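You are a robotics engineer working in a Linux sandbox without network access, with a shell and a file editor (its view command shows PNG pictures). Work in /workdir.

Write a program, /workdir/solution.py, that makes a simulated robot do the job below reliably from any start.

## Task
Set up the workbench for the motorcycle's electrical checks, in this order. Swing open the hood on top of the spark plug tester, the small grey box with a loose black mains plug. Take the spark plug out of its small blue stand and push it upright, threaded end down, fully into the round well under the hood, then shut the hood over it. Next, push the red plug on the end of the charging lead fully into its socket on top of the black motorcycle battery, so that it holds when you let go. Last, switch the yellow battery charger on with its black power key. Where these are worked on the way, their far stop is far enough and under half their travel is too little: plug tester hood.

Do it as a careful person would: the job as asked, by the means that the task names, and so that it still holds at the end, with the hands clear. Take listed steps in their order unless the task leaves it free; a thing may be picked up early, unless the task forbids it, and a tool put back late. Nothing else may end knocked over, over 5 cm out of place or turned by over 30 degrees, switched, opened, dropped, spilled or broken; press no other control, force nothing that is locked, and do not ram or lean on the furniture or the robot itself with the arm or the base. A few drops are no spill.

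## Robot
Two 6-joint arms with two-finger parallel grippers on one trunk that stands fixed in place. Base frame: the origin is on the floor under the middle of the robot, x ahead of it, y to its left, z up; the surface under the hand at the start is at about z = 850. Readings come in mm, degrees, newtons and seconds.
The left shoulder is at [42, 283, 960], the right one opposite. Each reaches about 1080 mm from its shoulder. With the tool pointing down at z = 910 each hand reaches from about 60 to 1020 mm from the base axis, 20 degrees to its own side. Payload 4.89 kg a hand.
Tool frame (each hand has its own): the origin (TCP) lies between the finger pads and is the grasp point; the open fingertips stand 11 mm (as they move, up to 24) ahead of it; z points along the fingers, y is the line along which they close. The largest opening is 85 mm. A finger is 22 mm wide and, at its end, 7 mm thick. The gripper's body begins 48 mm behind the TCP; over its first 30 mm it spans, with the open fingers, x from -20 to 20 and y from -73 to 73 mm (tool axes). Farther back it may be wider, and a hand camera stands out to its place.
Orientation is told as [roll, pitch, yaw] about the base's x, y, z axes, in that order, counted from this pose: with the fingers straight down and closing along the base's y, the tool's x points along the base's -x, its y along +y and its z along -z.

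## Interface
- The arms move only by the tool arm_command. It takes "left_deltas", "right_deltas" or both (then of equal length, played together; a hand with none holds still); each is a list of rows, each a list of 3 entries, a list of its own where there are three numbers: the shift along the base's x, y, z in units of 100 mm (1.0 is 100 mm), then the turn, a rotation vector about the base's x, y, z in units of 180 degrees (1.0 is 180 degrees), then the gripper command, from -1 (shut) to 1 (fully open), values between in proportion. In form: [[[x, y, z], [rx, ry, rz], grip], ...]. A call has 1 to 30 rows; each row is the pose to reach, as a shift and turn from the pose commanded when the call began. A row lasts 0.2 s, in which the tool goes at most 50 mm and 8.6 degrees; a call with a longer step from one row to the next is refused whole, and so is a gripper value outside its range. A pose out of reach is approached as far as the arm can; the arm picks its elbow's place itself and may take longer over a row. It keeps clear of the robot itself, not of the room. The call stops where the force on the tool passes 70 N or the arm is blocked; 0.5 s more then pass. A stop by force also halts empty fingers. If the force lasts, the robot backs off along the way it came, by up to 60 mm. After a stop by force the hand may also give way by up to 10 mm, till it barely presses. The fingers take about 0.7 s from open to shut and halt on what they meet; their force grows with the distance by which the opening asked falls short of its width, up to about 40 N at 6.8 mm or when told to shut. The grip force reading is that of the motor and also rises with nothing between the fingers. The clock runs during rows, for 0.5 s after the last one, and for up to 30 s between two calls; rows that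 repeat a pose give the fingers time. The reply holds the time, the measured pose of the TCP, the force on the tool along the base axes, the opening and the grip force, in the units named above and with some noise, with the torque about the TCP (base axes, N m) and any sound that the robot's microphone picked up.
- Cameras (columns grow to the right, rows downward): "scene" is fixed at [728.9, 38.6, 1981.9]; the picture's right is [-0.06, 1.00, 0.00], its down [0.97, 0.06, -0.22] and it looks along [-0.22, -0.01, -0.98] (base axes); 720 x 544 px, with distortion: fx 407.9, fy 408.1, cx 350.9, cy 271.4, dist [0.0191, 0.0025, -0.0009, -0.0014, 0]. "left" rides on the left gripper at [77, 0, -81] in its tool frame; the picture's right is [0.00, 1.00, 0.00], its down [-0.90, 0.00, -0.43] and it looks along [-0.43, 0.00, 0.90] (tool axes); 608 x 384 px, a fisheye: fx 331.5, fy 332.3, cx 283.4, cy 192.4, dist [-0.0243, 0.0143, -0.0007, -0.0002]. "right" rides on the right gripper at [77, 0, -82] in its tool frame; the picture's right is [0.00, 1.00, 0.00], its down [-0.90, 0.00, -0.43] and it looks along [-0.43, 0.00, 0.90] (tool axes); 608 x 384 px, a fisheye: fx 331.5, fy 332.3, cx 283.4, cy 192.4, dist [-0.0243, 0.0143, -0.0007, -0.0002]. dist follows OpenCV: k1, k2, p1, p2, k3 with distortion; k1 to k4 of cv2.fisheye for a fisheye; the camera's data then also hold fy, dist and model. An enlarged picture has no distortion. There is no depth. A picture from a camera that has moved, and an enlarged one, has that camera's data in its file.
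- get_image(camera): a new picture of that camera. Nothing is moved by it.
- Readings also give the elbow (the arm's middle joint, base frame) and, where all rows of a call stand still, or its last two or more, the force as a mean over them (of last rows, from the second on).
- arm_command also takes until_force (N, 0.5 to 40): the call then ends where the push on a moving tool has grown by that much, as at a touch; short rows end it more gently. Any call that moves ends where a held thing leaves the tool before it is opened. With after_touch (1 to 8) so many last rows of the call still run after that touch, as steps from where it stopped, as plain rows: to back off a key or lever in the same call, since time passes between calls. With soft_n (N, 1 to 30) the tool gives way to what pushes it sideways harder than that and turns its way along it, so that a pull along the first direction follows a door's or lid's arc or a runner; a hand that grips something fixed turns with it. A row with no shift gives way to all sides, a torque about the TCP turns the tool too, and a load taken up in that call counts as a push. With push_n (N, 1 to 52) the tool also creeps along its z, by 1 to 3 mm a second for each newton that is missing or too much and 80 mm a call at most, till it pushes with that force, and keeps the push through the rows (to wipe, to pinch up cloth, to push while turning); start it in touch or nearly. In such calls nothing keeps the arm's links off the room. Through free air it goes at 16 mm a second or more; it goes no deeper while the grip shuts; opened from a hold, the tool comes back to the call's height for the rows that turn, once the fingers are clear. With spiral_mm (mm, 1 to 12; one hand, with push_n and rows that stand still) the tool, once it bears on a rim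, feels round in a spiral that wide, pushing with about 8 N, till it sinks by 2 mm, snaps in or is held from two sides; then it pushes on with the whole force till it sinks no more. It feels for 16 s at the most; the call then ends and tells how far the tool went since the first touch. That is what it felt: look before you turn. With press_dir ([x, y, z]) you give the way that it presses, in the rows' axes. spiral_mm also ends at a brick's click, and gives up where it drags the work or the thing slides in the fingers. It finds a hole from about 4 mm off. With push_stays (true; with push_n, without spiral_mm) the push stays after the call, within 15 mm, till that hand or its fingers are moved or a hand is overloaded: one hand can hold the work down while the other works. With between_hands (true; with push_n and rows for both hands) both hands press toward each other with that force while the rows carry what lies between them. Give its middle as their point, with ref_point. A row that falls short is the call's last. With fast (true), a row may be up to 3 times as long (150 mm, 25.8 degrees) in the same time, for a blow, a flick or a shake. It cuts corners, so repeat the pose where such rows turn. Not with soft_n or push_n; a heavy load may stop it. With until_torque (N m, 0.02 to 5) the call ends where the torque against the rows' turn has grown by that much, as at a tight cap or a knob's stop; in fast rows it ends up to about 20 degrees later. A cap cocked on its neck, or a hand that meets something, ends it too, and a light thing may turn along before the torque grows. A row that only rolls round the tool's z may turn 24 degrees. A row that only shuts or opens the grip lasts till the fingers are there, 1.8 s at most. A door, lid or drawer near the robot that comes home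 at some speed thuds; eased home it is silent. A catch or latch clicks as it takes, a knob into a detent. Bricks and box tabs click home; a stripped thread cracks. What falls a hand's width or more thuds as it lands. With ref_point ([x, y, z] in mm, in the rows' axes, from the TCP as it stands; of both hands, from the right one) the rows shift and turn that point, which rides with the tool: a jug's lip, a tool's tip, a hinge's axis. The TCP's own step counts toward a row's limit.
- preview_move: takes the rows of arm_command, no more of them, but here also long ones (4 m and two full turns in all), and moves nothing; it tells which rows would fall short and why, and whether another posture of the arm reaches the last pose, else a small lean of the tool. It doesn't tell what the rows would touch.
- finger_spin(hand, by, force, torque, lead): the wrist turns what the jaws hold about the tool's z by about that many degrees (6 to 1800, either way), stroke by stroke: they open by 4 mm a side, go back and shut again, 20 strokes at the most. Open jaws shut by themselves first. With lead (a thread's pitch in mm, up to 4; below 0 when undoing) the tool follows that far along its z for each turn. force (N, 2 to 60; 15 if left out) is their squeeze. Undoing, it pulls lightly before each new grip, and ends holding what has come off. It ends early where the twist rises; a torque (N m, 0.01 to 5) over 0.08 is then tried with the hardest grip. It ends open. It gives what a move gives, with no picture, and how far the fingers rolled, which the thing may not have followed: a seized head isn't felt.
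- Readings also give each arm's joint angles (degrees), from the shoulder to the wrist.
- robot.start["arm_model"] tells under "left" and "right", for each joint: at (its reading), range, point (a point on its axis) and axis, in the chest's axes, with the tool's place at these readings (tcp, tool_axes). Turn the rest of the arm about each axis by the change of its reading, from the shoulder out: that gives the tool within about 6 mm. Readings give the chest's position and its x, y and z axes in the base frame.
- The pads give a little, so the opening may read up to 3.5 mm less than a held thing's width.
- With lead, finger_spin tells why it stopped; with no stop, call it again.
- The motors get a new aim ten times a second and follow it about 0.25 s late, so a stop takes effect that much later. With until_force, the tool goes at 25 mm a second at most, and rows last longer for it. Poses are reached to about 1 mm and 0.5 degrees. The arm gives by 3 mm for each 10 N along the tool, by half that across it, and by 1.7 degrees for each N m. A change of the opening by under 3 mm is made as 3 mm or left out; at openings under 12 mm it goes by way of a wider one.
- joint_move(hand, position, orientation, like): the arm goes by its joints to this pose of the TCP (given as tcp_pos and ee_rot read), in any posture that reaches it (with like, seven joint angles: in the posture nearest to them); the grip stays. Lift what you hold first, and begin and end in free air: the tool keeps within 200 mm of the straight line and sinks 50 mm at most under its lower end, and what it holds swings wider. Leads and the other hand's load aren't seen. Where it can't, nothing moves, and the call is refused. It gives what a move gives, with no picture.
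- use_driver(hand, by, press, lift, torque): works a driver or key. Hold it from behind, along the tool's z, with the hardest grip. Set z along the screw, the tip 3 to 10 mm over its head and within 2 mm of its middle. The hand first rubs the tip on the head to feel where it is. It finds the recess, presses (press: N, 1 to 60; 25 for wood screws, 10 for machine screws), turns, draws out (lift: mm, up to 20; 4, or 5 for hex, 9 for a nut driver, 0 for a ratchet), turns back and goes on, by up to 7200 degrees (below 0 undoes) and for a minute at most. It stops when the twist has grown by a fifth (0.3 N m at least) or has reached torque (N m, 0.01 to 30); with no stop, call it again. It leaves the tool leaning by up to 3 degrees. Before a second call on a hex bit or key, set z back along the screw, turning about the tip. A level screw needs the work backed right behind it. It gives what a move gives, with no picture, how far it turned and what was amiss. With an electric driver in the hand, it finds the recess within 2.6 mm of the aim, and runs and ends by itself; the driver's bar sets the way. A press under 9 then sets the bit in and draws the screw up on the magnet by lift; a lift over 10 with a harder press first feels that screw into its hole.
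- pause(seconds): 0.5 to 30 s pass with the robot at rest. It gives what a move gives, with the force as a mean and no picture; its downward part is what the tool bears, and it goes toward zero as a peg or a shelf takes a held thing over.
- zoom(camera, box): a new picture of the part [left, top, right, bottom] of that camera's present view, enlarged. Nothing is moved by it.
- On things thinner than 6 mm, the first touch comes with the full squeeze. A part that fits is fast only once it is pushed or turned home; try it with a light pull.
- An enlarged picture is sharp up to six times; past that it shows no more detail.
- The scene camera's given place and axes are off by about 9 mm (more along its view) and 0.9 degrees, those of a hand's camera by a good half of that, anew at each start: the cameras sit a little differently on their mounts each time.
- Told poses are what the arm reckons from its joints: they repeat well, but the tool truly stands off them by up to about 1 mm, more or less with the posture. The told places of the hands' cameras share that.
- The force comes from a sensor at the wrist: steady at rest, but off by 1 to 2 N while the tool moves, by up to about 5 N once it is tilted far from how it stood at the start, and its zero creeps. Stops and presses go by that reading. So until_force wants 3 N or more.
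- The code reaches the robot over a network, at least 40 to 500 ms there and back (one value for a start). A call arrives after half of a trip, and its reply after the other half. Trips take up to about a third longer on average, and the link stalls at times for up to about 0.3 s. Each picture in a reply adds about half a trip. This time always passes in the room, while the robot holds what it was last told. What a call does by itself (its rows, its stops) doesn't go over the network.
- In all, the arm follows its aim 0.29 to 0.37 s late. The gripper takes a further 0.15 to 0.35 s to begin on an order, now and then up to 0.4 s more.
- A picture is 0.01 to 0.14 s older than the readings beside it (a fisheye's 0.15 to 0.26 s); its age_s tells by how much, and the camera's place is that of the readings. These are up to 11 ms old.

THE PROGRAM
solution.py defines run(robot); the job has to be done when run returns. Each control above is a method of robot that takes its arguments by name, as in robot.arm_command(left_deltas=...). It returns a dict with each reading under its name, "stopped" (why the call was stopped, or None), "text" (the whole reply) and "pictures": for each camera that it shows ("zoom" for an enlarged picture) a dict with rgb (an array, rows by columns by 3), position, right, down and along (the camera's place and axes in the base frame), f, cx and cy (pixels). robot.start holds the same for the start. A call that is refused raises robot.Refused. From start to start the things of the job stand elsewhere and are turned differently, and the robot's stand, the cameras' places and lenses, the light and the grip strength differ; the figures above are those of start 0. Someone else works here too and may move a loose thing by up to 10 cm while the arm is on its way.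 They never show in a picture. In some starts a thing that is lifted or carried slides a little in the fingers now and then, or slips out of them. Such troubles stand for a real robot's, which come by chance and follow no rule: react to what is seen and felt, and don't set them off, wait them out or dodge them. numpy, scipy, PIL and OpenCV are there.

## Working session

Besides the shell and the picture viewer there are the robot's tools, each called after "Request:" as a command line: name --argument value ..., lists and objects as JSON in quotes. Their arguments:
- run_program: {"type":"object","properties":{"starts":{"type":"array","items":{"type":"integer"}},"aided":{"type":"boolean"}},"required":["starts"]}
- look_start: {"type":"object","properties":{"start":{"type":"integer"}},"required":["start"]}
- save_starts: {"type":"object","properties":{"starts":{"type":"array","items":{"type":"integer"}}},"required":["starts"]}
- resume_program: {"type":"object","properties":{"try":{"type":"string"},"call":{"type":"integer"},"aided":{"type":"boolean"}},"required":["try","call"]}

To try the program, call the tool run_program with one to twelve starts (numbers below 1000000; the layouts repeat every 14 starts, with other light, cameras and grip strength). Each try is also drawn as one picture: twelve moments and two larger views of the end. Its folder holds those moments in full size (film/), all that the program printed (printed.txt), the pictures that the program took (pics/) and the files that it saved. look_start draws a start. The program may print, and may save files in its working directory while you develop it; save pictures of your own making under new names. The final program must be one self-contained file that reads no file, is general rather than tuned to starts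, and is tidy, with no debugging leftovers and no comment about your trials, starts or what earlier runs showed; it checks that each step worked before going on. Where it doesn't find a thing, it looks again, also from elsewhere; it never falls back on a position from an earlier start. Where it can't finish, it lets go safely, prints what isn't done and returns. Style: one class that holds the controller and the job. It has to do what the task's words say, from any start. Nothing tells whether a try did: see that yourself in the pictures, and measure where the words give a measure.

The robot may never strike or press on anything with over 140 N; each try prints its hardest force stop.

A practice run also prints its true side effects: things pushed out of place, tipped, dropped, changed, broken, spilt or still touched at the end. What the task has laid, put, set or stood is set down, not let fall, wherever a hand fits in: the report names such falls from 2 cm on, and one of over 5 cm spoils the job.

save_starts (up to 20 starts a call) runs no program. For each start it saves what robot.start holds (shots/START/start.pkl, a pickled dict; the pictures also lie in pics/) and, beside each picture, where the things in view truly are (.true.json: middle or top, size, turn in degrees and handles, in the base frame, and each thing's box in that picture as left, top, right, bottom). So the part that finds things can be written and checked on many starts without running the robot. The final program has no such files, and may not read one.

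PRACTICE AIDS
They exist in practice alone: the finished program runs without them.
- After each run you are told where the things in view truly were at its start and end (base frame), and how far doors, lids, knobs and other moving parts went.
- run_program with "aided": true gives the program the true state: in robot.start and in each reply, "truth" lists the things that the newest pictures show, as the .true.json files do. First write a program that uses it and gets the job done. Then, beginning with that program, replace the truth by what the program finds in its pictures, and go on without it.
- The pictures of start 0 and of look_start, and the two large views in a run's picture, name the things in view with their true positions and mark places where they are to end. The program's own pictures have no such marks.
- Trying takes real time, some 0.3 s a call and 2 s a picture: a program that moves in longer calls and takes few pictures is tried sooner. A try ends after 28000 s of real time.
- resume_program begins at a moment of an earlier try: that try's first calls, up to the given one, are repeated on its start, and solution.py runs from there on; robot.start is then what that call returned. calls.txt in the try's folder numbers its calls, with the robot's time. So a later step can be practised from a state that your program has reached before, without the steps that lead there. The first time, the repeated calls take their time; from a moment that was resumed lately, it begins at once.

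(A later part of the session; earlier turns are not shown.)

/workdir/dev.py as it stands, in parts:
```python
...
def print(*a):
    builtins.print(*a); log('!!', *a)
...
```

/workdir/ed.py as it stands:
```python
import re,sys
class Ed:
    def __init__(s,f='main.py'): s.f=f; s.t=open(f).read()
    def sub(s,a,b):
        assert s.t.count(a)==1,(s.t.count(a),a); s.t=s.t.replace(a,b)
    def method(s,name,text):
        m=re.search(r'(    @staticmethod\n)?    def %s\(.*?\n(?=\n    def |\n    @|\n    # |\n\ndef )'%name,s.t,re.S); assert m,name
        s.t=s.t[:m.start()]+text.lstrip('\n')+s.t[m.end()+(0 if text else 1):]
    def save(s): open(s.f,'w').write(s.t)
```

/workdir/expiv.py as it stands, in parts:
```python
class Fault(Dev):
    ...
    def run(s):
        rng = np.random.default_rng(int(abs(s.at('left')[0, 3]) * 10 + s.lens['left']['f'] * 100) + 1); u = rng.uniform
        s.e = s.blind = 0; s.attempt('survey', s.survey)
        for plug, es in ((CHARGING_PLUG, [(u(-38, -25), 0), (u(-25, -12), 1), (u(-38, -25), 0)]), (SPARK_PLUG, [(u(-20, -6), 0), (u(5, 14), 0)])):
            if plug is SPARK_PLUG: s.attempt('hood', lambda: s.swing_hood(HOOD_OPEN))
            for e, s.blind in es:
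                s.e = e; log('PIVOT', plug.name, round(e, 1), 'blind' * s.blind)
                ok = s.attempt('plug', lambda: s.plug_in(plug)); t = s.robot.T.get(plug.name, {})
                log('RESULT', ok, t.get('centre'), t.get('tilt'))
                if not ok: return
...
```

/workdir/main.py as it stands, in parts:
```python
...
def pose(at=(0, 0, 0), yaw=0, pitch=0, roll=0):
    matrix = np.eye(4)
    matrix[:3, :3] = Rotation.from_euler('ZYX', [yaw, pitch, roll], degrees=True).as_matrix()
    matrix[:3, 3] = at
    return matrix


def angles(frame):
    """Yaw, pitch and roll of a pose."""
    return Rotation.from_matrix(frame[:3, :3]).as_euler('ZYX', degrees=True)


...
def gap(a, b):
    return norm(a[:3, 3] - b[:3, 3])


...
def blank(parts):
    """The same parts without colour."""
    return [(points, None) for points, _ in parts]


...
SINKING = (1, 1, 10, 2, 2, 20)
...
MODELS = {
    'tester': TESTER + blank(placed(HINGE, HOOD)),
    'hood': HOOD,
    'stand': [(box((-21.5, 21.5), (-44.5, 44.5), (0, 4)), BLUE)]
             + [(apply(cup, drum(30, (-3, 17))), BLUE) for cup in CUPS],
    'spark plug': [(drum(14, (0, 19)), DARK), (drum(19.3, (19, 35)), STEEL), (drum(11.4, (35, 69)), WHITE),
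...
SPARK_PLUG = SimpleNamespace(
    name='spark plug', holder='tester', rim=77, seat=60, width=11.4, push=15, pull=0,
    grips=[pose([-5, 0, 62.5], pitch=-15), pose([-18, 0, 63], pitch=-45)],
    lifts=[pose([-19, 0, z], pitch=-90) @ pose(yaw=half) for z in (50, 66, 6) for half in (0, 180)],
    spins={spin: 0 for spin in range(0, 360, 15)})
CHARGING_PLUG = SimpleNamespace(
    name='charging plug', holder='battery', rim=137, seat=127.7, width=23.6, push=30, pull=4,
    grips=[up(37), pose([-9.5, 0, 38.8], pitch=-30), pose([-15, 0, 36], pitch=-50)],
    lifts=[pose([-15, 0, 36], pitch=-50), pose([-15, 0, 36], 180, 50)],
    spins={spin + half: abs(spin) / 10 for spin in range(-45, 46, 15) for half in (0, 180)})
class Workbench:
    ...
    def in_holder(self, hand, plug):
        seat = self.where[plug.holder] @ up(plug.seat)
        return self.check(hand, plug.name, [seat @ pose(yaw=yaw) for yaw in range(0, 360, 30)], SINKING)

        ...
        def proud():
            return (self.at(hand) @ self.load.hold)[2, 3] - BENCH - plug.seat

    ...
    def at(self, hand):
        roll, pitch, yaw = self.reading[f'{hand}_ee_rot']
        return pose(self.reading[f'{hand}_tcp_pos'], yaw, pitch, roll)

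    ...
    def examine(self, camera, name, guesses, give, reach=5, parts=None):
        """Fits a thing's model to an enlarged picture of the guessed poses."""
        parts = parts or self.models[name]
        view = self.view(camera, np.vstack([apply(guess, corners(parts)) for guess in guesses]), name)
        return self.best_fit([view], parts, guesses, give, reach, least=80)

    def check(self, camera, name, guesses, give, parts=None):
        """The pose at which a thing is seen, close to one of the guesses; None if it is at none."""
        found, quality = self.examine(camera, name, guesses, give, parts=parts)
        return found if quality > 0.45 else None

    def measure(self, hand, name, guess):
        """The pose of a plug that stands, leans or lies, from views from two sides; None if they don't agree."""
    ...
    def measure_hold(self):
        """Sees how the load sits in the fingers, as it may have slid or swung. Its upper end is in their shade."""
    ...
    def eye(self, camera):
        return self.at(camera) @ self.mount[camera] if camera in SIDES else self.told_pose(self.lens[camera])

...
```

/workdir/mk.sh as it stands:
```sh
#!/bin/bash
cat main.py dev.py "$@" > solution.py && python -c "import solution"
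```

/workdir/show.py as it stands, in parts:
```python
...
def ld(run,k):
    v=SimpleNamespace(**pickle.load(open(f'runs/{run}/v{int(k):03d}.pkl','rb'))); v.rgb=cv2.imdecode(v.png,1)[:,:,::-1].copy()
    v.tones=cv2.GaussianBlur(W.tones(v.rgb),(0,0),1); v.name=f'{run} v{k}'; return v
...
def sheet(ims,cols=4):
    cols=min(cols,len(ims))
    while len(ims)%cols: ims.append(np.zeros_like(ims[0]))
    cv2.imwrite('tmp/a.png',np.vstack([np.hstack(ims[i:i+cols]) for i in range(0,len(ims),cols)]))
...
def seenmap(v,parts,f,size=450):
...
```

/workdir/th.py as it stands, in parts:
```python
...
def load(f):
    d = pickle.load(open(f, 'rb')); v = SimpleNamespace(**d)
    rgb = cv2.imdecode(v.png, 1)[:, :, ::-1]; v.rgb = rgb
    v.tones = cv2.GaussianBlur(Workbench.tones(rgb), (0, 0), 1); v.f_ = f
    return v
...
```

```bash
cd /workdir && ls runs | tail -40; cat dev.py; for r in runs/038_*; do echo $r; grep -c spiral $r/calls.txt; done; sed -n 1,5p runs/038_start2004/calls.txt | cut -c1-250
```

```text
030_start113
030_start114
030_start115
030_start116
031_start109
031_start114
032_start117
032_start118
032_start119
032_start120
032_start2001
032_start2002
032_start2003
032_start2004
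032_start2005
032_start2006
032_start2007
032_start2008
033_start2007
034_start2007
035_start0
035_start1
035_start11
035_start2004
035_start2007
035_start3
035_start6
035_start8
036_start1
036_start2004
036_start2007
036_start8
037_start1
037_start8
038_start1
038_start11
038_start2004
038_start2007
038_start6
038_start8


# ---------------------------------------------------------------- development harness
import pickle, time, builtins, traceback
np.set_printoptions(precision=1, suppress=True, linewidth=200)
TRUE = {'tester': 'plug tester well', 'stand': 'spark plug stand', 'battery': 'motorcycle battery', 'charger': 'battery charger',
        'spark plug': 'spark plug', 'charging plug': 'charging plug'}
MID = {'spark plug': 41, 'charging plug': 15}
def log(*a):
    with open('log.txt', 'a') as f: builtins.print(*a, file=f)
def print(*a):
    builtins.print(*a); log('!!', *a)
class Spy:
    def __init__(s, robot):
        s.r = robot; s.start = robot.start; s.Refused = robot.Refused; s.T = {}; s.n = 0; s.note(robot.start); s.rgb = None
    def note(s, r):
        for t in r.get('truth', []): s.T[t['name']] = t
    def __getattr__(s, name):
        def call(**k):
            r = getattr(s.r, name)(**k); s.n += 1; s.note(r)
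            if name == 'preview_move' and 'fall short' in r['text']: log(f'   #{s.n} preview', r['text'][:230].replace('\n', ' '))
            if name == 'zoom': s.rgb = r['pictures']['zoom']['rgb']
            if name == 'arm_command':
                h = 'left' if 'left_deltas' in k else 'right'
                heard = [l for l in r['text'].split('\n') if l.startswith('heard')]
                if r['stopped'] or heard or 'push_n' in k or 'out of reach' in r['text']:
                    log(f'   #{s.n}', h[0], np.array(r[h + '_tcp_pos']), np.array(r[h + '_ee_rot']), 'F', np.array(r[h + '_contact_force']), 'w', r[h + '_grip_width'],
                        'PUSH' * ('push_n' in k), (r['stopped'] or '').replace('the force on the tool changed by as much as was asked', 'touch')[:70], *heard,
                        *[l[:200] for l in r['text'].split('\n') if 'out of reach' in l])
            return r
        return call
class Dev(Workbench):
    def __init__(s, robot):
        s.k = 0; s.fits = []; super().__init__(Spy(robot))
    def zoom(s, camera, region):
        v = super().zoom(camera, region); s.k += 1; v.k = s.k; v.camera = camera; s.lastview = v; v.call = s.robot.n
        v.png = cv2.imencode('.png', s.robot.rgb[:, :, ::-1])[1]; v.fits = []; v.T = dict(s.robot.T); s.flush(); s.pending = v
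        return v
    def flush(s):
        v = getattr(s, 'pending', None)
        if v: pickle.dump({k: x for k, x in vars(v).items() if k not in ('tones', 'grey')}, open(f'v{v.k:03d}.pkl', 'wb'))
        s.pending = None
    def fit(s, views, parts, guess, give, reach):
        r = super().fit(views, parts, guess, give, reach); views[-1].fits.append((parts, guess, give, reach, r[0], r[1].mean())); return r
    def best_fit(s, views, parts, guesses, give, reach=5, least=1):
        r = super().best_fit(views, parts, guesses, give, reach, least); s.best = (parts, guesses[0], give, reach, *r)
        for v in views: v.best = s.best
        return r
    def measure(s, hand, name, guess):
        try: return super().measure(hand, name, guess)
        finally:
            v = s.lastview; v.what = name; f = s.best
            log(f'  v{v.k} #{v.call} measure {name} q{f[5]:.2f}', f[4][:3, 3], angles(f[4]), f'tilt {np.degrees(np.arccos(min(f[4][2, 2], 1))):.0f}', s.err(name, f[4]), s.robot.T.get(name, {}).get('yaw'))
    def err(s, name, found):
        t = s.robot.T.get(TRUE.get(name))
        if not t or found is None: return ''
        c = np.array(t.get('centre', t.get('top')), float)
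        e = apply(found, [0, 0, MID.get(name, 0)]) - c
        return f"err {e if name in MID else e[:2]}" + (f" tilt {t.get('tilt')}" if name in MID else '')
    def examine(s, camera, name, guess, *a, **k):
        r = super().examine(camera, name, guess, *a, **k); v = s.lastview; v.what = name; f = s.best
        log(f'  v{v.k} #{v.call} check {camera[0]} {name} q{f[5]:.2f}', 'NO' * int(r[1] <= 0.45), f[4][:3, 3], angles(f[4]), s.err(name, f[4])); return r
    def spot(s, camera, name, *a, **k):
        k0 = s.k; t = time.time(); r = super().spot(camera, name, *a, **k); log(f' v{k0 + 1} spot {camera[0]} {name} {time.time() - t:.1f}s', r is not None); return r
    def measure_hold(s):
        h = s.load.hold
        try: super().measure_hold()
        finally:
            v = s.lastview; v.what = 'hold ' + v.what; l = s.load; lean = lambda x: np.degrees(np.arctan2(x[0, 2], x[2, 2]))
            log(f'     hold lean {lean(h):.0f} -> {lean(l.hold):.0f}', (inv(h) @ l.hold)[:3, 3], 'before', s.err(l.plug.name, s.at(l.hand) @ h))
    def hood_angle(s, hand):
        try: r = None; r = super().hood_angle(hand); return r
        finally:
            v = s.lastview; v.what = 'hood'; log(f'     hood', r and round(r, 1), s.robot.T.get('plug tester hood', {}).get('now'))
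    def calibrate(s, hand):
        m = s.mount[hand]
        try: super().calibrate(hand)
        finally:
            d = s.mount[hand] @ inv(m); log('calib', hand, d[:3, 3], angles(d), [round(float(f[5]), 2) for f in s.firstfits()])
    def firstfits(s): return getattr(s, 'stillfits', [])
    def match(s, views):
        s.stillfits = views[0].fits; r = super().match(views); log('  matches', len(r), sum(len(m[2]) for m in r)); return r
    def display_lit(s, hand):
        r = super().display_lit(hand); s.lastview.what = 'lcd'; log(f'  v{s.k} lit', r); return r
    def choose(s, hand, options, opening, target):
        r = super().choose(hand, options, opening, target); log('  choose', hand, r[:3, 3], angles(r), 'clear', round(s.clearance(hand, [r], opening, target), 1)); return r
    def attempt(s, what, step):
        log(f'== #{s.robot.n} {what}'); return super().attempt(what, step)
def run(robot):
    d = Dev(robot)
    try: d.run()
    except Exception: log(traceback.format_exc()); raise
    finally: d.flush()
runs/038_start1
0
runs/038_start11
0
runs/038_start2004
0
runs/038_start2007
0
runs/038_start6
0
runs/038_start8
0
1 1.2 s arm_command
2 4.2 s arm_command
3 5.5 s arm_command
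4 8.5 s arm_command
5 9.7 s pause
```

```bash
cd /workdir && for r in runs/038_start2004 runs/038_start2007; do echo == $r; ls $r | head -12; grep -n -i -E "PIVOT|RESULT|TRUTH|spiral|hold|Could" $r/log.txt | cut -c1-220 | tail -40; done
```

```text
== runs/038_start2004
calls.txt
film
film.png
log.txt
pics
printed.txt
solution.py
v001.pkl
v002.pkl
v003.pkl
v004.pkl
v005.pkl
16:PIVOT charging plug -26.9 
28:     hold lean -0 -> 30 [-6.3 -6.1  1.8] before err [ 2.6  2.  -0.7] tilt 28
31:     hold lean 30 -> 25 [ 1.   1.2 -0.3] before err [ 2.1  1.7 -0. ] tilt 2
37:   TRUTH True [690.0, 87.0, 994.0] 3
40:RESULT True [690.0, 87.0, 994.0] 3
41:PIVOT charging plug -24.0 blind
58:   TRUTH False [692.0, 86.0, 996.0] 22
61:!! Could not plug: the charging plug does not sit fully in the battery
70:     hold lean 30 -> 35 [-1.8 -0.2  0.5] before err [0.7 0.1 1. ] tilt 2
76:   TRUTH True [689.0, 86.0, 993.0] 1
79:RESULT True [689.0, 86.0, 993.0] 1
80:PIVOT charging plug -25.9 
91:     hold lean -0 -> 25 [-9.8  0.   2.1] before err [ 5.4  0.9 -0.6] tilt 26
94:     hold lean 25 -> 25 [ 0.1 -0.  -0. ] before err [2.1 0.8 0. ] tilt 2
100:   TRUTH True [688.0, 86.0, 993.0] 1
103:RESULT True [688.0, 86.0, 993.0] 1
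114:PIVOT spark plug -14.4 
125:!! Could not plug: the fingers stand at 18 mm instead of 11
137:     hold lean 15 -> 15 [-0.2 -0.1 -0.1] before err [0.5 0.3 0.8] tilt 1
143:   TRUTH True [401.0, -100.0, 951.0] 0
146:RESULT True [400.0, -100.0, 951.0] 0
147:PIVOT spark plug 9.2 
157:     hold lean 15 -> 15 [-0.  0.  0.] before err [-0.7 -0.8  0.1] tilt 9
165:   TRUTH True [410.0, -94.0, 952.0] 32
168:!! Could not plug: the spark plug does not sit fully in the tester
257:!! Could not plug: the spark plug is nowhere to be seen
356:!! Could not plug: the spark plug is nowhere to be seen
444:!! Could not plug: the spark plug is nowhere to be seen
532:!! Could not plug: the spark plug is nowhere to be seen
629:!! Could not plug: the spark plug is nowhere to be seen
696:!! Could not plug: the spark plug is nowhere to be seen
789:!! Could not plug: the spark plug is nowhere to be seen
790:RESULT False [458.0, -91.0, 929.0] 85
== runs/038_start2007
calls.txt
film
film.png
log.txt
pics
printed.txt
solution.py
v001.pkl
v002.pkl
v003.pkl
v004.pkl
v005.pkl
16:PIVOT charging plug -27.3 
28:     hold lean 1 -> 30 [-6.7 -6.3  1. ] before err [2.6 1.3 0.5] tilt 29
31:     hold lean 30 -> 30 [-0.1 -0.  -0.2] before err [1.3 0.7 0.4] tilt 1
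37:   TRUTH True [657.0, 165.0, 994.0] 2
40:!! Could not plug: the charging plug does not sit fully in the battery
50:     hold lean 0 -> -0 [-0.  -0.1  0.3] before err [ 0.1 -1.1  0.3] tilt 0
56:   TRUTH True [658.0, 165.0, 993.0] 1
59:RESULT True [658.0, 165.0, 993.0] 1
60:PIVOT charging plug -12.1 blind
77:   TRUTH False [659.0, 165.0, 995.0] 14
80:!! Could not plug: the charging plug does not sit fully in the battery
89:     hold lean 30 -> 30 [0.1 0.1 0.4] before err [-0.6 -0.7  1.2] tilt 3
95:   TRUTH True [658.0, 165.0, 993.0] 0
98:RESULT True [658.0, 165.0, 993.0] 0
99:PIVOT charging plug -32.4 
110:     hold lean -0 -> 30 [-12.   0.   3.] before err [ 5.  -0.7 -0.8] tilt 33
113:     hold lean 30 -> 30 [ 0.  -0.1 -0.1] before err [ 0.9 -0.2  0.9] tilt 3
119:   TRUTH True [658.0, 165.0, 993.0] 3
122:RESULT True [658.0, 165.0, 993.0] 3
133:PIVOT spark plug -19.0 
146:     hold lean 15 -> 35 [  0.3 -15.6   2.2] before err [ 2.5 -0.6  1.6] tilt 18
149:     hold lean 35 -> 35 [-0.  0. -0.] before err [ 0.1 -0.3  1.1] tilt 1
155:   TRUTH True [399.0, -51.0, 951.0] 1
158:RESULT True [400.0, -51.0, 951.0] 0
159:PIVOT spark plug 8.8 
169:     hold lean 15 -> 5 [-4.2  7.3 -0. ] before err [-0.8  0.4  0.3] tilt 9
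172:     hold lean 5 -> 5 [0. 0. 0.] before err [ 0.6  0.7 -0.4] tilt 1
178:   TRUTH True [399.0, -50.0, 951.0] 1
181:RESULT True [399.0, -50.0, 951.0] 0
```

```bash
cd /workdir && sed -n 128,170p runs/038_start2004/log.txt | cut -c1-200; echo; sed -n 26,42p runs/038_start2007/log.txt | cut -c1-200;  sed -n 146,182p runs/038_start2007/log.txt | cut -c1-200; cat show.py
```

```text
  v93 #373 check r spark plug q0.04 NO [ 400.6 -100.1  908.6] [-120.7    0.3    0. ] err [ -19.5 -243.3   53.6] tilt 0
  v95 #381 check l stand q0.95  [421.5 120.2 850. ] [179.7   0.    0. ] err [1.5 0.2]
 v94 spot l stand 3.9s True
  v96 #383 check l spark plug q0.82  [421.7 143.1 855. ] [179.7   0.1  -0.1] err [ 1.7  0.  -0. ] tilt 0
  v98 #389 measure spark plug q0.70 [421.4 143.2 855.9] [174.6   0.    0. ] tilt 0 err [1.4 0.2 0.9] tilt 0 -90.0
  choose left [416.5 143.7 918.4] [ -5.4 -15.    0. ] clear 20.4
  v99 #396 check l spark plug q0.71  [421.1 143.2 855.9] [174.6   0.1  -0.1] err [0.9 0.1 0.9] tilt 0
  choose left [ 395.6  -99.9 1003.8] [ -0.1 -15.    0.2] clear 10.8
  v100 #405 check l spark plug q0.57  [365.8 -59.6 951.7] [-179.7    0.1    0.1] err [0.7 0.4 0.7] tilt 1
     hold lean 15 -> 15 [-0.2 -0.1 -0.1] before err [0.5 0.3 0.8] tilt 1
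  v101 #407 check l tester q0.93  [ 401.2 -100.   850.1] [-0.4  0.   0. ] err [1.2 0. ]
  v102 #410 check l tester q0.95  [401.3 -99.9 850.9] [-0.3  0.   0. ] err [1.3 0.1]
   #412 l [ 396.3 -100.6  972.7] [  0.6 -15.   -0.2] F [-0.8  0.5  1.1] w 11.9  stopped in row 19 (left hand): touch; the commanded pose now lies on t
  v103 #414 check l tester q0.96  [ 400.9 -100.2  850.6] [-0.3  0.   0. ] err [ 0.9 -0.2]
   #415 l [ 396.6 -100.9  972.6] [  0.5 -15.   -0.1] F [-1.5  2.3 13.5] w 11.9 PUSH 
   TRUTH True [401.0, -100.0, 951.0] 0
  v104 #426 check l tester q0.89  [ 401.5 -100.2  851.1] [-0.3  0.   0. ] err [ 1.5 -0.2]
  v105 #428 check l spark plug q0.77  [ 401.5 -100.2  910.2] [59.8 -0.2 -0.1] err [ 1.3 -0.3  0.2] tilt 0
RESULT True [400.0, -100.0, 951.0] 0
PIVOT spark plug 9.2 
== #428 plug
  v107 #436 check r tester q0.90  [ 400.5 -100.5  850. ] [-0.1  0.   0. ] err [ 0.5 -0.5]
 v106 spot r tester 4.4s True
  v108 #438 check r spark plug q0.88  [ 400.6 -100.5  910.9] [-0.3  0.1  0.1] err [ 0.7 -0.6  0.9] tilt 0
  v110 #444 measure spark plug q0.80 [ 400.8 -100.4  911. ] [146.8   0.    0. ] tilt 0 err [ 0.8 -0.4  1. ] tilt 0 -84.0
  choose right [ 398.2 -100.2  973.9] [-3.2 -5.8 -0. ] clear 6.8
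  v111 #450 check r spark plug q0.71  [ 400.6 -100.3  911. ] [147.    0.   -0.1] err [ 0.6 -0.3  1. ] tilt 0
  choose right [ 395.2 -100.3 1004.3] [ -0.1 -15.   -0.1] clear 10.8
  v112 #460 check r spark plug q0.45 NO [ 374.5 -140.8  951.5] [148.4   8.5  -4.9] err [ 1.5 -0.7 -1.1] tilt 9
     hold lean 15 -> 15 [-0.  0.  0.] before err [-0.7 -0.8  0.1] tilt 9
  v113 #462 check r tester q0.98  [ 400.8 -100.3  850.2] [-0.1  0.   0. ] err [ 0.8 -0.3]
  v114 #465 check r tester q0.94  [ 400.9 -100.1  850.6] [-0.1  0.   0. ] err [ 0.9 -0.1]
   #467 r [ 395.4 -100.3  991.5] [ -0.1 -15.   -0.2] F [ 0.1 -0.2  0.6] w 11.9  stopped in row 10 (right hand): touch; the commanded pose now lies on 
  v115 #469 check r tester q0.94  [ 400.5 -100.1  850.3] [-0.1  0.   0. ] err [ 0.5 -0.1]
   #470 r [396.1 -96.8 991.2] [ -0.3 -15.   -0.2] F [-4.2 -2.8  8.9] w 11.6 PUSH 
  v116 #475 check r tester q0.95  [ 400.6 -100.2  850.5] [-0.2  0.   0. ] err [ 0.6 -0.2]
   #476 r [402.3 -94.5 972.4] [  0.5 -18.    0.1] F [ 0.  -0.9  0.8] w 11.6 PUSH stopped in row 12 (right hand): it sank and bears again, or is held fr
   TRUTH True [410.0, -94.0, 952.0] 32
  v117 #485 check r tester q0.95  [ 400.9 -100.4  850.9] [-0.2  0.   0. ] err [ 0.9 -0.4]
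  v118 #487 check r spark plug q0.22 NO [ 400.9 -100.2  913.2] [-0.   0.3 -1.1] err [-56.9  -8.4  25.2] tilt 85
!! Could not plug: the spark plug does not sit fully in the tester
  v120 #493 check r tester q0.96  [ 400.5 -100.3  850. ] [-0.2  0.   0. ] err [ 0.5 -0.3]
 v119 spot r tester 5.4s True

  choose left [ 656.1  163.5 1039.3] [43.5 -0.5 -0.1] clear 15.0
  v31 #100 check l charging plug q0.97  [ 597.7  162.2 1013.5] [ -7.1  20.2 -22.3] err [ 1.2  0.3 -0.4] tilt 29
     hold lean 1 -> 30 [-6.7 -6.3  1. ] before err [2.6 1.3 0.5] tilt 29
  choose left [ 649.   156.6 1037.5] [ 43.5 -30.2  -0.4] clear 4.8
  v32 #105 check l charging plug q0.99  [ 604.2  168.6 1012.3] [-4.  -0.1 -0.3] err [1.1 0.7 0.3] tilt 1
     hold lean 30 -> 30 [-0.1 -0.  -0.2] before err [1.3 0.7 0.4] tilt 1
  v33 #107 check l battery q0.79  [657.6 164.  850.8] [88.3  0.   0. ] err [ 0.6 -1. ]
  v34 #110 check l battery q0.69  [657.4 164.4 850.7] [88.1  0.   0. ] err [ 0.4 -0.6]
   #112 l [ 649.7  158.4 1022.6] [ -0.7 -30.2  43.3] F [ 0.5  1.4 -0.3] w 23.8  stopped in row 10 (left hand): touch; the commanded pose now lies on t
  v35 #114 check l battery q0.62  [657.4 164.2 851. ] [88.  0.  0.] err [ 0.4 -0.8]
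   #115 l [ 649.3  158.5 1014.8] [ -1.4 -30.9  43.4] F [-2.1 -1.5  2. ] w 23.8 PUSH stopped in row 12 (left hand): it sank and bears again, or is held fro heard: snap
   TRUTH True [657.0, 165.0, 994.0] 2
  v36 #126 check l battery q0.66  [656.9 163.8 850.3] [88.2  0.   0. ] err [-0.1 -1.2]
  v37 #128 check l charging plug q0.70  [657.  164.1 984.4] [104.2   0.5   0.3] err [-1.  -0.8  5.4] tilt 6
!! Could not plug: the charging plug does not sit fully in the battery
  v39 #134 check l battery q0.74  [657.1 163.7 850. ] [-91.8   0.    0. ] err [ 0.1 -1.3]
 v38 spot l battery 3.3s True
     hold lean 15 -> 35 [  0.3 -15.6   2.2] before err [ 2.5 -0.6  1.6] tilt 18
  choose left [ 388.8  -49.9 1003.6] [ -0.1 -34.8   0.3] clear 2.8
  v104 #419 check l spark plug q0.53  [364.9  -9.3 952.1] [-89.8   0.2  -0.2] err [ 0.1 -0.4  1.1] tilt 1
     hold lean 35 -> 35 [-0.  0. -0.] before err [ 0.1 -0.3  1.1] tilt 1
  v105 #421 check l tester q0.90  [399.7 -50.5 850.5] [-0.2  0.   0. ] err [-0.3 -0.5]
  v106 #424 check l tester q0.94  [400.  -51.  850.5] [-0.3  0.   0. ] err [ 0. -1.]
   #426 l [389.  -51.7 973.2] [  0.3 -34.5   0. ] F [0.8 1.  2.8] w 12.1  stopped in row 19 (left hand): touch; the commanded pose now lies on t
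  v107 #428 check l tester q0.92  [399.7 -50.9 850.4] [-0.2  0.   0. ] err [-0.3 -0.9]
   #429 l [388.6 -51.9 973. ] [  0.3 -35.    0.1] F [ 0.2  3.1 15.9] w 12.1 PUSH 
   TRUTH True [399.0, -51.0, 951.0] 1
  v108 #439 check l tester q0.84  [399.5 -51.  851. ] [-0.2  0.   0. ] err [-0.5 -1. ]
  v109 #441 check l spark plug q0.72  [399.5 -51.  910. ] [-29.4  -0.    0.4] err [-0.6 -0.3  0. ] tilt 0
RESULT True [400.0, -51.0, 951.0] 0
PIVOT spark plug 8.8 
== #441 plug
  v111 #449 check r tester q0.88  [400.3 -50.  850. ] [-0.1  0.   0. ] err [ 0.3 -0. ]
 v110 spot r tester 3.4s True
  v112 #451 check r spark plug q0.83  [400.3 -50.1 910.2] [-120.2    0.3   -0.3] err [0.4 0.6 0.2] tilt 0
  v114 #457 measure spark plug q0.74 [400.1 -50.6 910.8] [-115.4    0.     0. ] tilt 0 err [0.1 0.4 0.8] tilt 0 -85.0
  choose right [397.3 -50.8 973.7] [ 4.6 -6.2  0. ] clear 7.9
  v115 #463 check r spark plug q0.69  [400.1 -50.7 910.8] [-115.     0.1   -0. ] err [0.1 0.2 0.8] tilt 0
  choose right [ 396.   -50.5 1004.8] [ -0.1 -14.9  -0.2] clear 11.5
  v116 #473 check r spark plug q0.45  [373.7 -89.3 952.3] [-117.8    5.4    8.3] err [ 0.7  0.1 -0.3] tilt 9
     hold lean 15 -> 5 [-4.2  7.3 -0. ] before err [-0.8  0.4  0.3] tilt 9
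  choose right [ 398.4  -49.9 1006.1] [-0.1 -5.1 -0.7] clear 10.8
  v117 #478 check r spark plug q0.44 NO [365.8 -90.6 952. ] [-117.6    0.1    0.3] err [0.5 0.5 0. ] tilt 1
     hold lean 5 -> 5 [0. 0. 0.] before err [ 0.6  0.7 -0.4] tilt 1
  v118 #480 check r tester q0.97  [399.9 -50.3 850.3] [-0.2  0.   0. ] err [-0.1 -0.3]
  v119 #483 check r tester q0.93  [400.1 -49.9 850.6] [-0.1  0.   0. ] err [0.1 0.1]
   #485 r [398.2 -49.2 973.9] [-0.6 -5.2  0. ] F [-1.8 -1.2  1.3] w 12.1  stopped in row 19 (right hand): touch; the commanded pose now lies on 
  v120 #487 check r tester q0.93  [400.3 -49.9 850.3] [-0.2  0.   0. ] err [0.3 0.1]
   #488 r [398.5 -48.7 973.7] [-0.6 -5.4  0. ] F [-2.8 -2.  13.8] w 12.1 PUSH 
   TRUTH True [399.0, -50.0, 951.0] 1
  v121 #497 check r tester q0.86  [400.4 -50.1 850.8] [-0.2  0.   0. ] err [ 0.4 -0.1]
  v122 #499 check r spark plug q0.65  [400.3 -50.  908.6] [60.7 -0.  -0.3] err [ 1.1  0.1 -1.4] tilt 0
RESULT True [399.0, -50.0, 951.0] 0
import sys,pickle,cv2,numpy as np
from types import SimpleNamespace
import main
from main import *
W=Workbench.__new__(Workbench)
def ld(run,k):
    v=SimpleNamespace(**pickle.load(open(f'runs/{run}/v{int(k):03d}.pkl','rb'))); v.rgb=cv2.imdecode(v.png,1)[:,:,::-1].copy()
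    v.tones=cv2.GaussianBlur(W.tones(v.rgb),(0,0),1); v.name=f'{run} v{k}'; return v
def draw(v,fits=None,size=500):
    im=np.clip(255*(v.rgb/255)**.65,0,255).astype(np.uint8)[:,:,::-1].copy()
    fits=[v.best] if fits is None and hasattr(v,'best') else sorted(v.fits if fits is None else fits,key=lambda f:-f[5])
    for f,c in list(zip(fits,[(0,255,0),(0,0,255)]))[::-1]:
        for p in W.project(v,W.outline(v,placed(f[4],f[0]))[0]): cv2.circle(im,(int(p[0]*16),int(p[1]*16)),16,c,-1,cv2.LINE_AA,4)
    s=size/max(im.shape); im=cv2.resize(im,None,fx=s,fy=s,interpolation=cv2.INTER_AREA)
    im=cv2.copyMakeBorder(im,0,size-im.shape[0],0,size-im.shape[1],cv2.BORDER_CONSTANT)
    cv2.putText(im,v.name+' '+' '.join(f'{f[5]:.2f}' for f in fits[:4]),(4,14),0,.45,(255,255,0),1); return im
def sheet(ims,cols=4):
    cols=min(cols,len(ims))
    while len(ims)%cols: ims.append(np.zeros_like(ims[0]))
    cv2.imwrite('tmp/a.png',np.vstack([np.hstack(ims[i:i+cols]) for i in range(0,len(ims),cols)]))
if __name__=='__main__':
    ims=[]
    for a in sys.argv[1:]:
        if '_' in a: run=a
        else: ims.append(draw(ld(run,a),size=450))
    sheet(ims)
def seenmap(v,parts,f,size=450):
    im=np.clip(255*(v.rgb/255)**.65,0,255).astype(np.uint8)[:,:,::-1].copy()
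    P=placed(f,parts); pts,nor,steps=W.outline(v,P); px=W.project(v,pts); pixel=norm(pts-v.pose[:3,3],axis=1)/v.f
    sh,tr=W.nearest_edges(v,px,nor,steps,np.ceil(max(.8/pixel.mean(),2.5))); ok=np.abs(sh*pixel)<np.maximum(.6,1.5*pixel)
    for p,t,o in zip(px,tr,ok): cv2.circle(im,(int(p[0]*16),int(p[1]*16)),28,(0,255,0) if t>.5 and o else (255,0,255) if t>.5 else (0,0,255),-1,cv2.LINE_AA,4)
    s=size/max(im.shape); im=cv2.resize(im,None,fx=s,fy=s,interpolation=cv2.INTER_AREA)
    im=cv2.copyMakeBorder(im,0,size-im.shape[0],0,size-im.shape[1],cv2.BORDER_CONSTANT)
    cv2.putText(im,v.name+f' {np.mean(tr*ok):.2f}',(4,14),0,.45,(255,255,0),1); return im
```

```bash
cd /workdir && python - <<'E'
from show import *
ims=[]
for r,k in (('038_start2004',112),('038_start2004',100),('038_start2007',116),('038_start2007',117),('038_start2007',104),('038_start2007',37)):
    v=ld(r,k); ims.append(seenmap(v,v.best[0],v.best[4]))
sheet(ims,3)
E
grep -h -B1 "hold lean" runs/03[5-8]_*/log.txt | grep "spark plug" | grep -o "q0\.[0-9]*" | sort | uniq -c | tr '\n' ' '; cat exhold.py; cat th5.py
```

```text
      1 q0.44       3 q0.45       1 q0.46       2 q0.49       2 q0.53       1 q0.54       1 q0.57       1 q0.59       2 q0.64       1 q0.66       1 q0.69       3 q0.71       1 q0.73       1 q0.74 

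class Fault(Dev):
    def measure_hold(s):
        l = s.load; before = l.hold
        super().measure_hold()
        v = s.lastview; v.hold_before = before; v.hold_true = s.true; v.at = s.at(l.hand); v.plugname = l.plug.name
        s.flush(); l.hold = before
        raise ValueError('enough')
    def run(s):
        rng = np.random.default_rng(int(abs(s.at('left')[0, 3]) * 10 + s.lens['left']['f'] * 100))
        s.attempt('survey', s.survey)
        s.locate('tester')
        for plug, es in ((CHARGING_PLUG, [0, *rng.uniform(-32, 25, 4)]), (SPARK_PLUG, [0, *rng.uniform(-22, 15, 2)])):
            if plug is SPARK_PLUG: s.attempt('hood', lambda: s.swing_hood(HOOD_OPEN))
            for e in es:
                try:
                    s.find_plug(plug)
                    c = [0, 0, -15] if plug is CHARGING_PLUG else [0, 0, -12]
                    P = pose(c) @ pose(pitch=e) @ inv(pose(c))
                    slide = rng.uniform(-2, 2)
                    s.pick(plug, [up(slide) @ g @ P for g in plug.grips[:1]])
                    s.true = s.load.hold; s.load.hold = P @ s.true @ up(slide)
                    log('PIVOT', plug.name, round(e, 1), round(slide, 1))
                    try: s.carry()
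                    except ValueError: pass
                    s.load.hold = s.true
                    s.set_down(s.load.origin)
                except RuntimeError as t:
                    log('TROUBLE', t)
                    if s.holding(): s.set_down(s.load.origin)
Dev = Fault
from th import *
import time
from multiprocessing import Pool
W = Workbench.__new__(Workbench)
VS = [v for v in holds()]
def model(w, c0, d0, c1, d1, h):
    return [MODELS['charging plug'][0], (np.vstack([drum(w - 2 * d0, [0]), drum(w, (c0, h - c1)), drum(w - 2 * d1, [h])]), RED)]
def one(args):
    i, give, step, shape = args; v = VS[i]
    name = v.plugname; parts = MODELS[name][:2] + blank(MODELS[name][2:])
    if 'ch' in name and shape: parts = model(*shape)
    pads = v.at @ up(-15)
    slid = [v.at @ v.hold_before @ up(-s) for s in range(-5, 21, 5)]
    f0, q0 = W.best_fit([v], parts, slid, SINKING, 5, 80)
    found, q = W.best_fit([v], parts, [pads @ pose(pitch=p) @ inv(pads) @ g for g in slid for p in range(-35, 36, step)], give, 5, 80)
    hold = inv(v.at) @ found; tr = v.T[name]; mid = 15 if 'ch' in name else 41
    t = lean(v.hold_true) - lean(v.hold_before); t = t if abs(t) < 5 else np.sign(t) * tr['tilt']
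    if '2007/v050' in v.f_: t = 12
    return ['ch' in name, t, lean(hold) - lean(v.hold_before) - t, *(apply(found, [0, 0, mid]) - tr['centre']), q0, q]
if __name__ == '__main__':
    for give, step, shape in eval(sys.argv[1]):
        with Pool(2) as p: R = np.array(p.map(one, [(i, give, step, shape) for i in range(len(VS)) if not shape or 'ch' in VS[i].plugname]))
        print(give, step, shape)
        for k in (1, 0):
            r = R[R[:, 0] == k]
            if len(r):
                print('  ', k, 'mean', r[:, 2:6].mean(0), 'sd', r[:, 2:6].std(0), 'max', np.abs(r[:, 2:6]).max(0))
                r = r[np.argsort(np.abs(r[:, 1]))]
                print('     ', ' '.join('%d:%d' % (abs(x[1]), 100 * (x[7] - x[6])) for x in r), flush=True)
```

View /workdir/tmp/a.png

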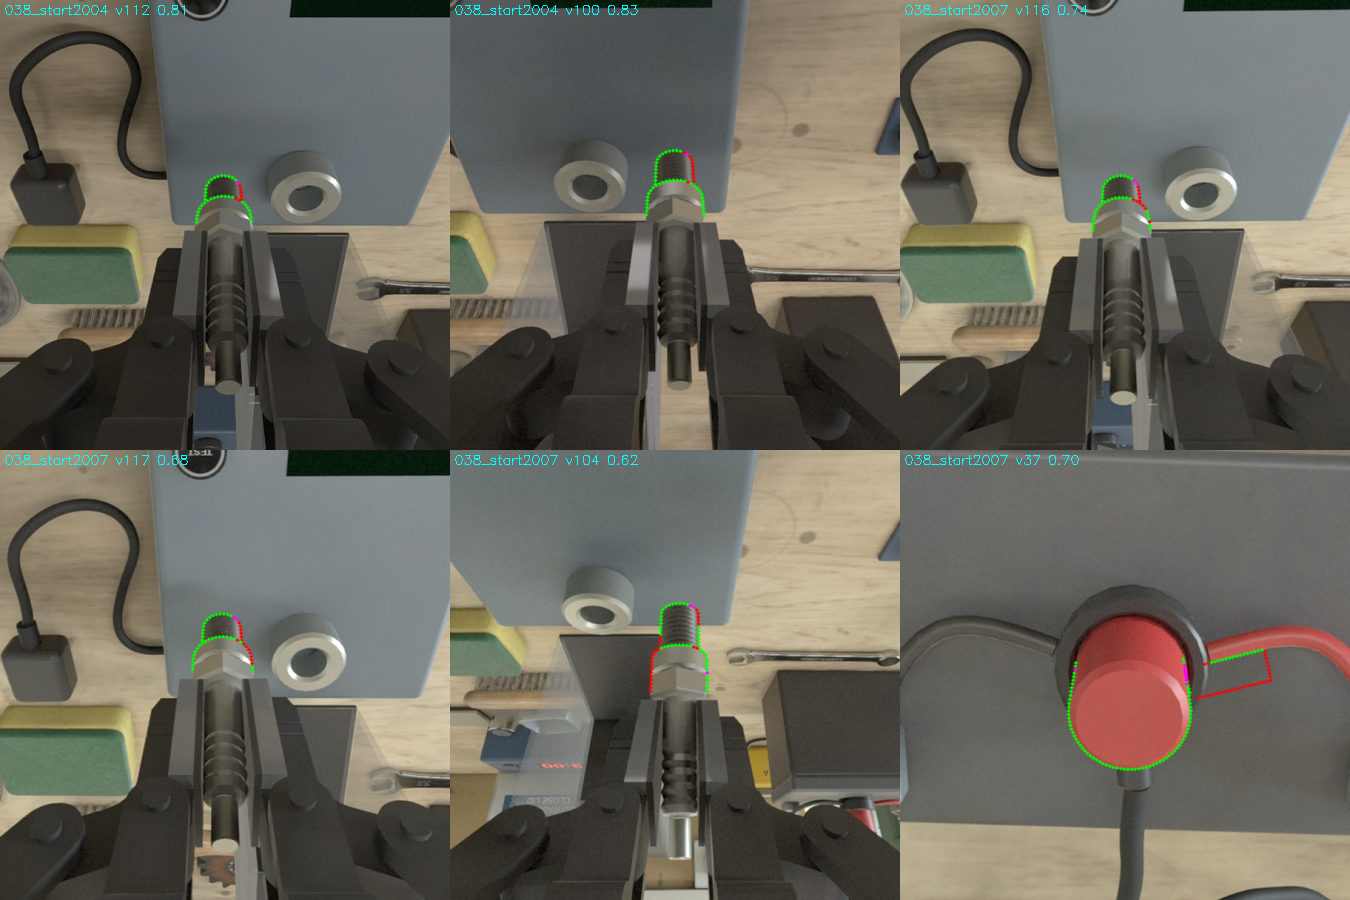

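```bash
cd /workdir && cp main.py main_v4.py && python - <<'E'
from ed import Ed
e=Ed()
e.sub('''        found = self.check(hand, name, guesses, SINKING, MODELS[name][:2] + blank(MODELS[name][2:]))
        if found is not None:
            self.load.hold = inv(self.at(hand)) @ found
''','''        found, quality = self.examine(hand, name, guesses, SINKING, parts=MODELS[name][:2] + blank(MODELS[name][2:]))
        if quality > 0.3:
            self.load.hold = inv(self.at(hand)) @ found
        return quality > 0.3
''')
e.sub('''        """Sees how the load sits in the fingers, as it may have slid or swung. Its upper end is in their shade."""
''','''        """Looks how the load sits in the fingers, as it may have slid or swung, and tells whether it was seen.
        Its upper end is in their shade."""
''')
e.sub('''    def check(self, camera, name, guesses, give, parts=None):
        """The pose at which a thing is seen, close to one of the guesses; None if it is at none."""
        found, quality = self.examine(camera, name, guesses, give, parts=parts)
''','''    def check(self, camera, name, guesses, give):
        """The pose at which a thing is seen, close to one of the guesses; None if it is at none."""
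        found, quality = self.examine(camera, name, guesses, give)
''')
e.sub('''            if (snapped if plug.pull else proud() < 3.5) and gap(self.at(hand), bottom) < 2:
''','''            if feel and not plug.pull and not (self.measure_hold() and self.held_upright()):
                raise RuntimeError(f'the {plug.name} has caught on the rim')
            if (snapped if plug.pull else proud() < 3.5) and gap(self.at(hand), bottom) < 2:
''')
e.sub('''            if (self.at(hand) @ self.load.hold)[2, 2] > 0.99:
                break
''','''            if self.held_upright():
                break
''')
e.sub('''    def hand_for(self, y):
''','''    def held_upright(self):
        return (self.at(self.load.hand) @ self.load.hold)[2, 2] > 0.99

    def hand_for(self, y):
''')
e.sub('''        found = self.in_holder(hand, plug)
        if not home or found is None or gap(found, seat) > 5:
''','''        found = self.in_holder(hand, plug)
        if found is not None and gap(found, seat) > 3:
            found = self.measure(hand, plug.name, found)
        if not home or found is None or gap(found, seat) > 5:
''')
e.sub('''def angles(frame):
    """Yaw, pitch and roll of a pose."""
    return Rotation.from_matrix(frame[:3, :3]).as_euler('ZYX', degrees=True)
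''','''def angles(frame):
    """Yaw, pitch and roll of a pose."""
    return np.degrees(np.arctan2([frame[1, 0], -frame[2, 0], frame[2, 1]],
                                 [frame[0, 0], norm(frame[:2, 0]), frame[2, 2]]))
''')
e.save()
E
python - <<'E'
import sys; sys.path.insert(0,'/workdir')
from main import *
for _ in range(2000):
    r=Rotation.random(); m=np.eye(4); m[:3,:3]=r.as_matrix()
    assert np.allclose(angles(m), r.as_euler('ZYX',degrees=True),atol=1e-6)
print('ok')
E
cd /workdir; grep -n "angles(" main.py; grep -h "Gimbal" -A2 runs/038_*/printed.txt | head; grep -n -B8 -A3 "Gimbal" runs/038_start2004/printed.txt | head -30
```

```text
ok
26:def angles(frame):
343:            return rim @ pose(offset, -angles(grip)[0]) @ grip
346:        best = angles(self.where[plug.holder] if plug is SPARK_PLUG else self.at(hand))[0]
349:            yaw = angles(self.choose(hand, options, plug.width, plug.name))[0]
471:        a, b = (np.r_[p[:3, 3], angles(p)] for p in (start, goal))
536:                cost += np.abs(angles(goal)) @ [0.04, 0.05, 0.3] - min(room, 4 * room, 18)
588:                hint = found if name in RESTS else pose([*found[:2, 3], BENCH], angles(found)[0])
solution.py:612: UserWarning: Gimbal lock detected. Setting third angle to zero since it is not possible to uniquely determine all angles.
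  found, quality = self.examine(camera, name, tumbled(guess, parts), FREE, 10)
Could not plug: the spark plug is nowhere to be seen
1-Could not plug: the charging plug does not sit fully in the battery
2-Could not plug: the fingers stand at 18 mm instead of 11
3-Could not plug: the spark plug does not sit fully in the tester
4-Could not plug: the spark plug is nowhere to be seen
5-Could not plug: the spark plug is nowhere to be seen
6-Could not plug: the spark plug is nowhere to be seen
7:solution.py:612: UserWarning: Gimbal lock detected. Setting third angle to zero since it is not possible to uniquely determine all angles.
8-  found, quality = self.examine(camera, name, tumbled(guess, parts), FREE, 10)
9-Could not plug: the spark plug is nowhere to be seen
10-Could not plug: the spark plug is nowhere to be seen
```

```bash
cd /workdir && python - <<'E'
from ed import Ed
e=Ed()
e.sub('''    return np.degrees(np.arctan2([frame[1, 0], -frame[2, 0], frame[2, 1]],
                                 [frame[0, 0], norm(frame[:2, 0]), frame[2, 2]]))
''','''    return Rotation.from_matrix(frame[:3, :3]).as_euler('ZYX', degrees=True)
''')
e.save()
e=Ed('dev.py'); e.sub("try: super().measure_hold()","try: return super().measure_hold()"); e.save()
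t=open('expiv.py').read()
t=t.replace("        super().measure_hold()","        return super().measure_hold()")
t=t.replace("((CHARGING_PLUG, [(u(-38, -25), 0), (u(-25, -12), 1), (u(-38, -25), 0)]), (SPARK_PLUG, [(u(-20, -6), 0), (u(5, 14), 0)]))","((SPARK_PLUG, [(u(-12, -4), 1), (u(5, 12), 1), (u(2, 5), 1)]),)")
open('expiv2.py','w').write(t)
E
./mk.sh expiv2.py
```

```text
(no output)
```

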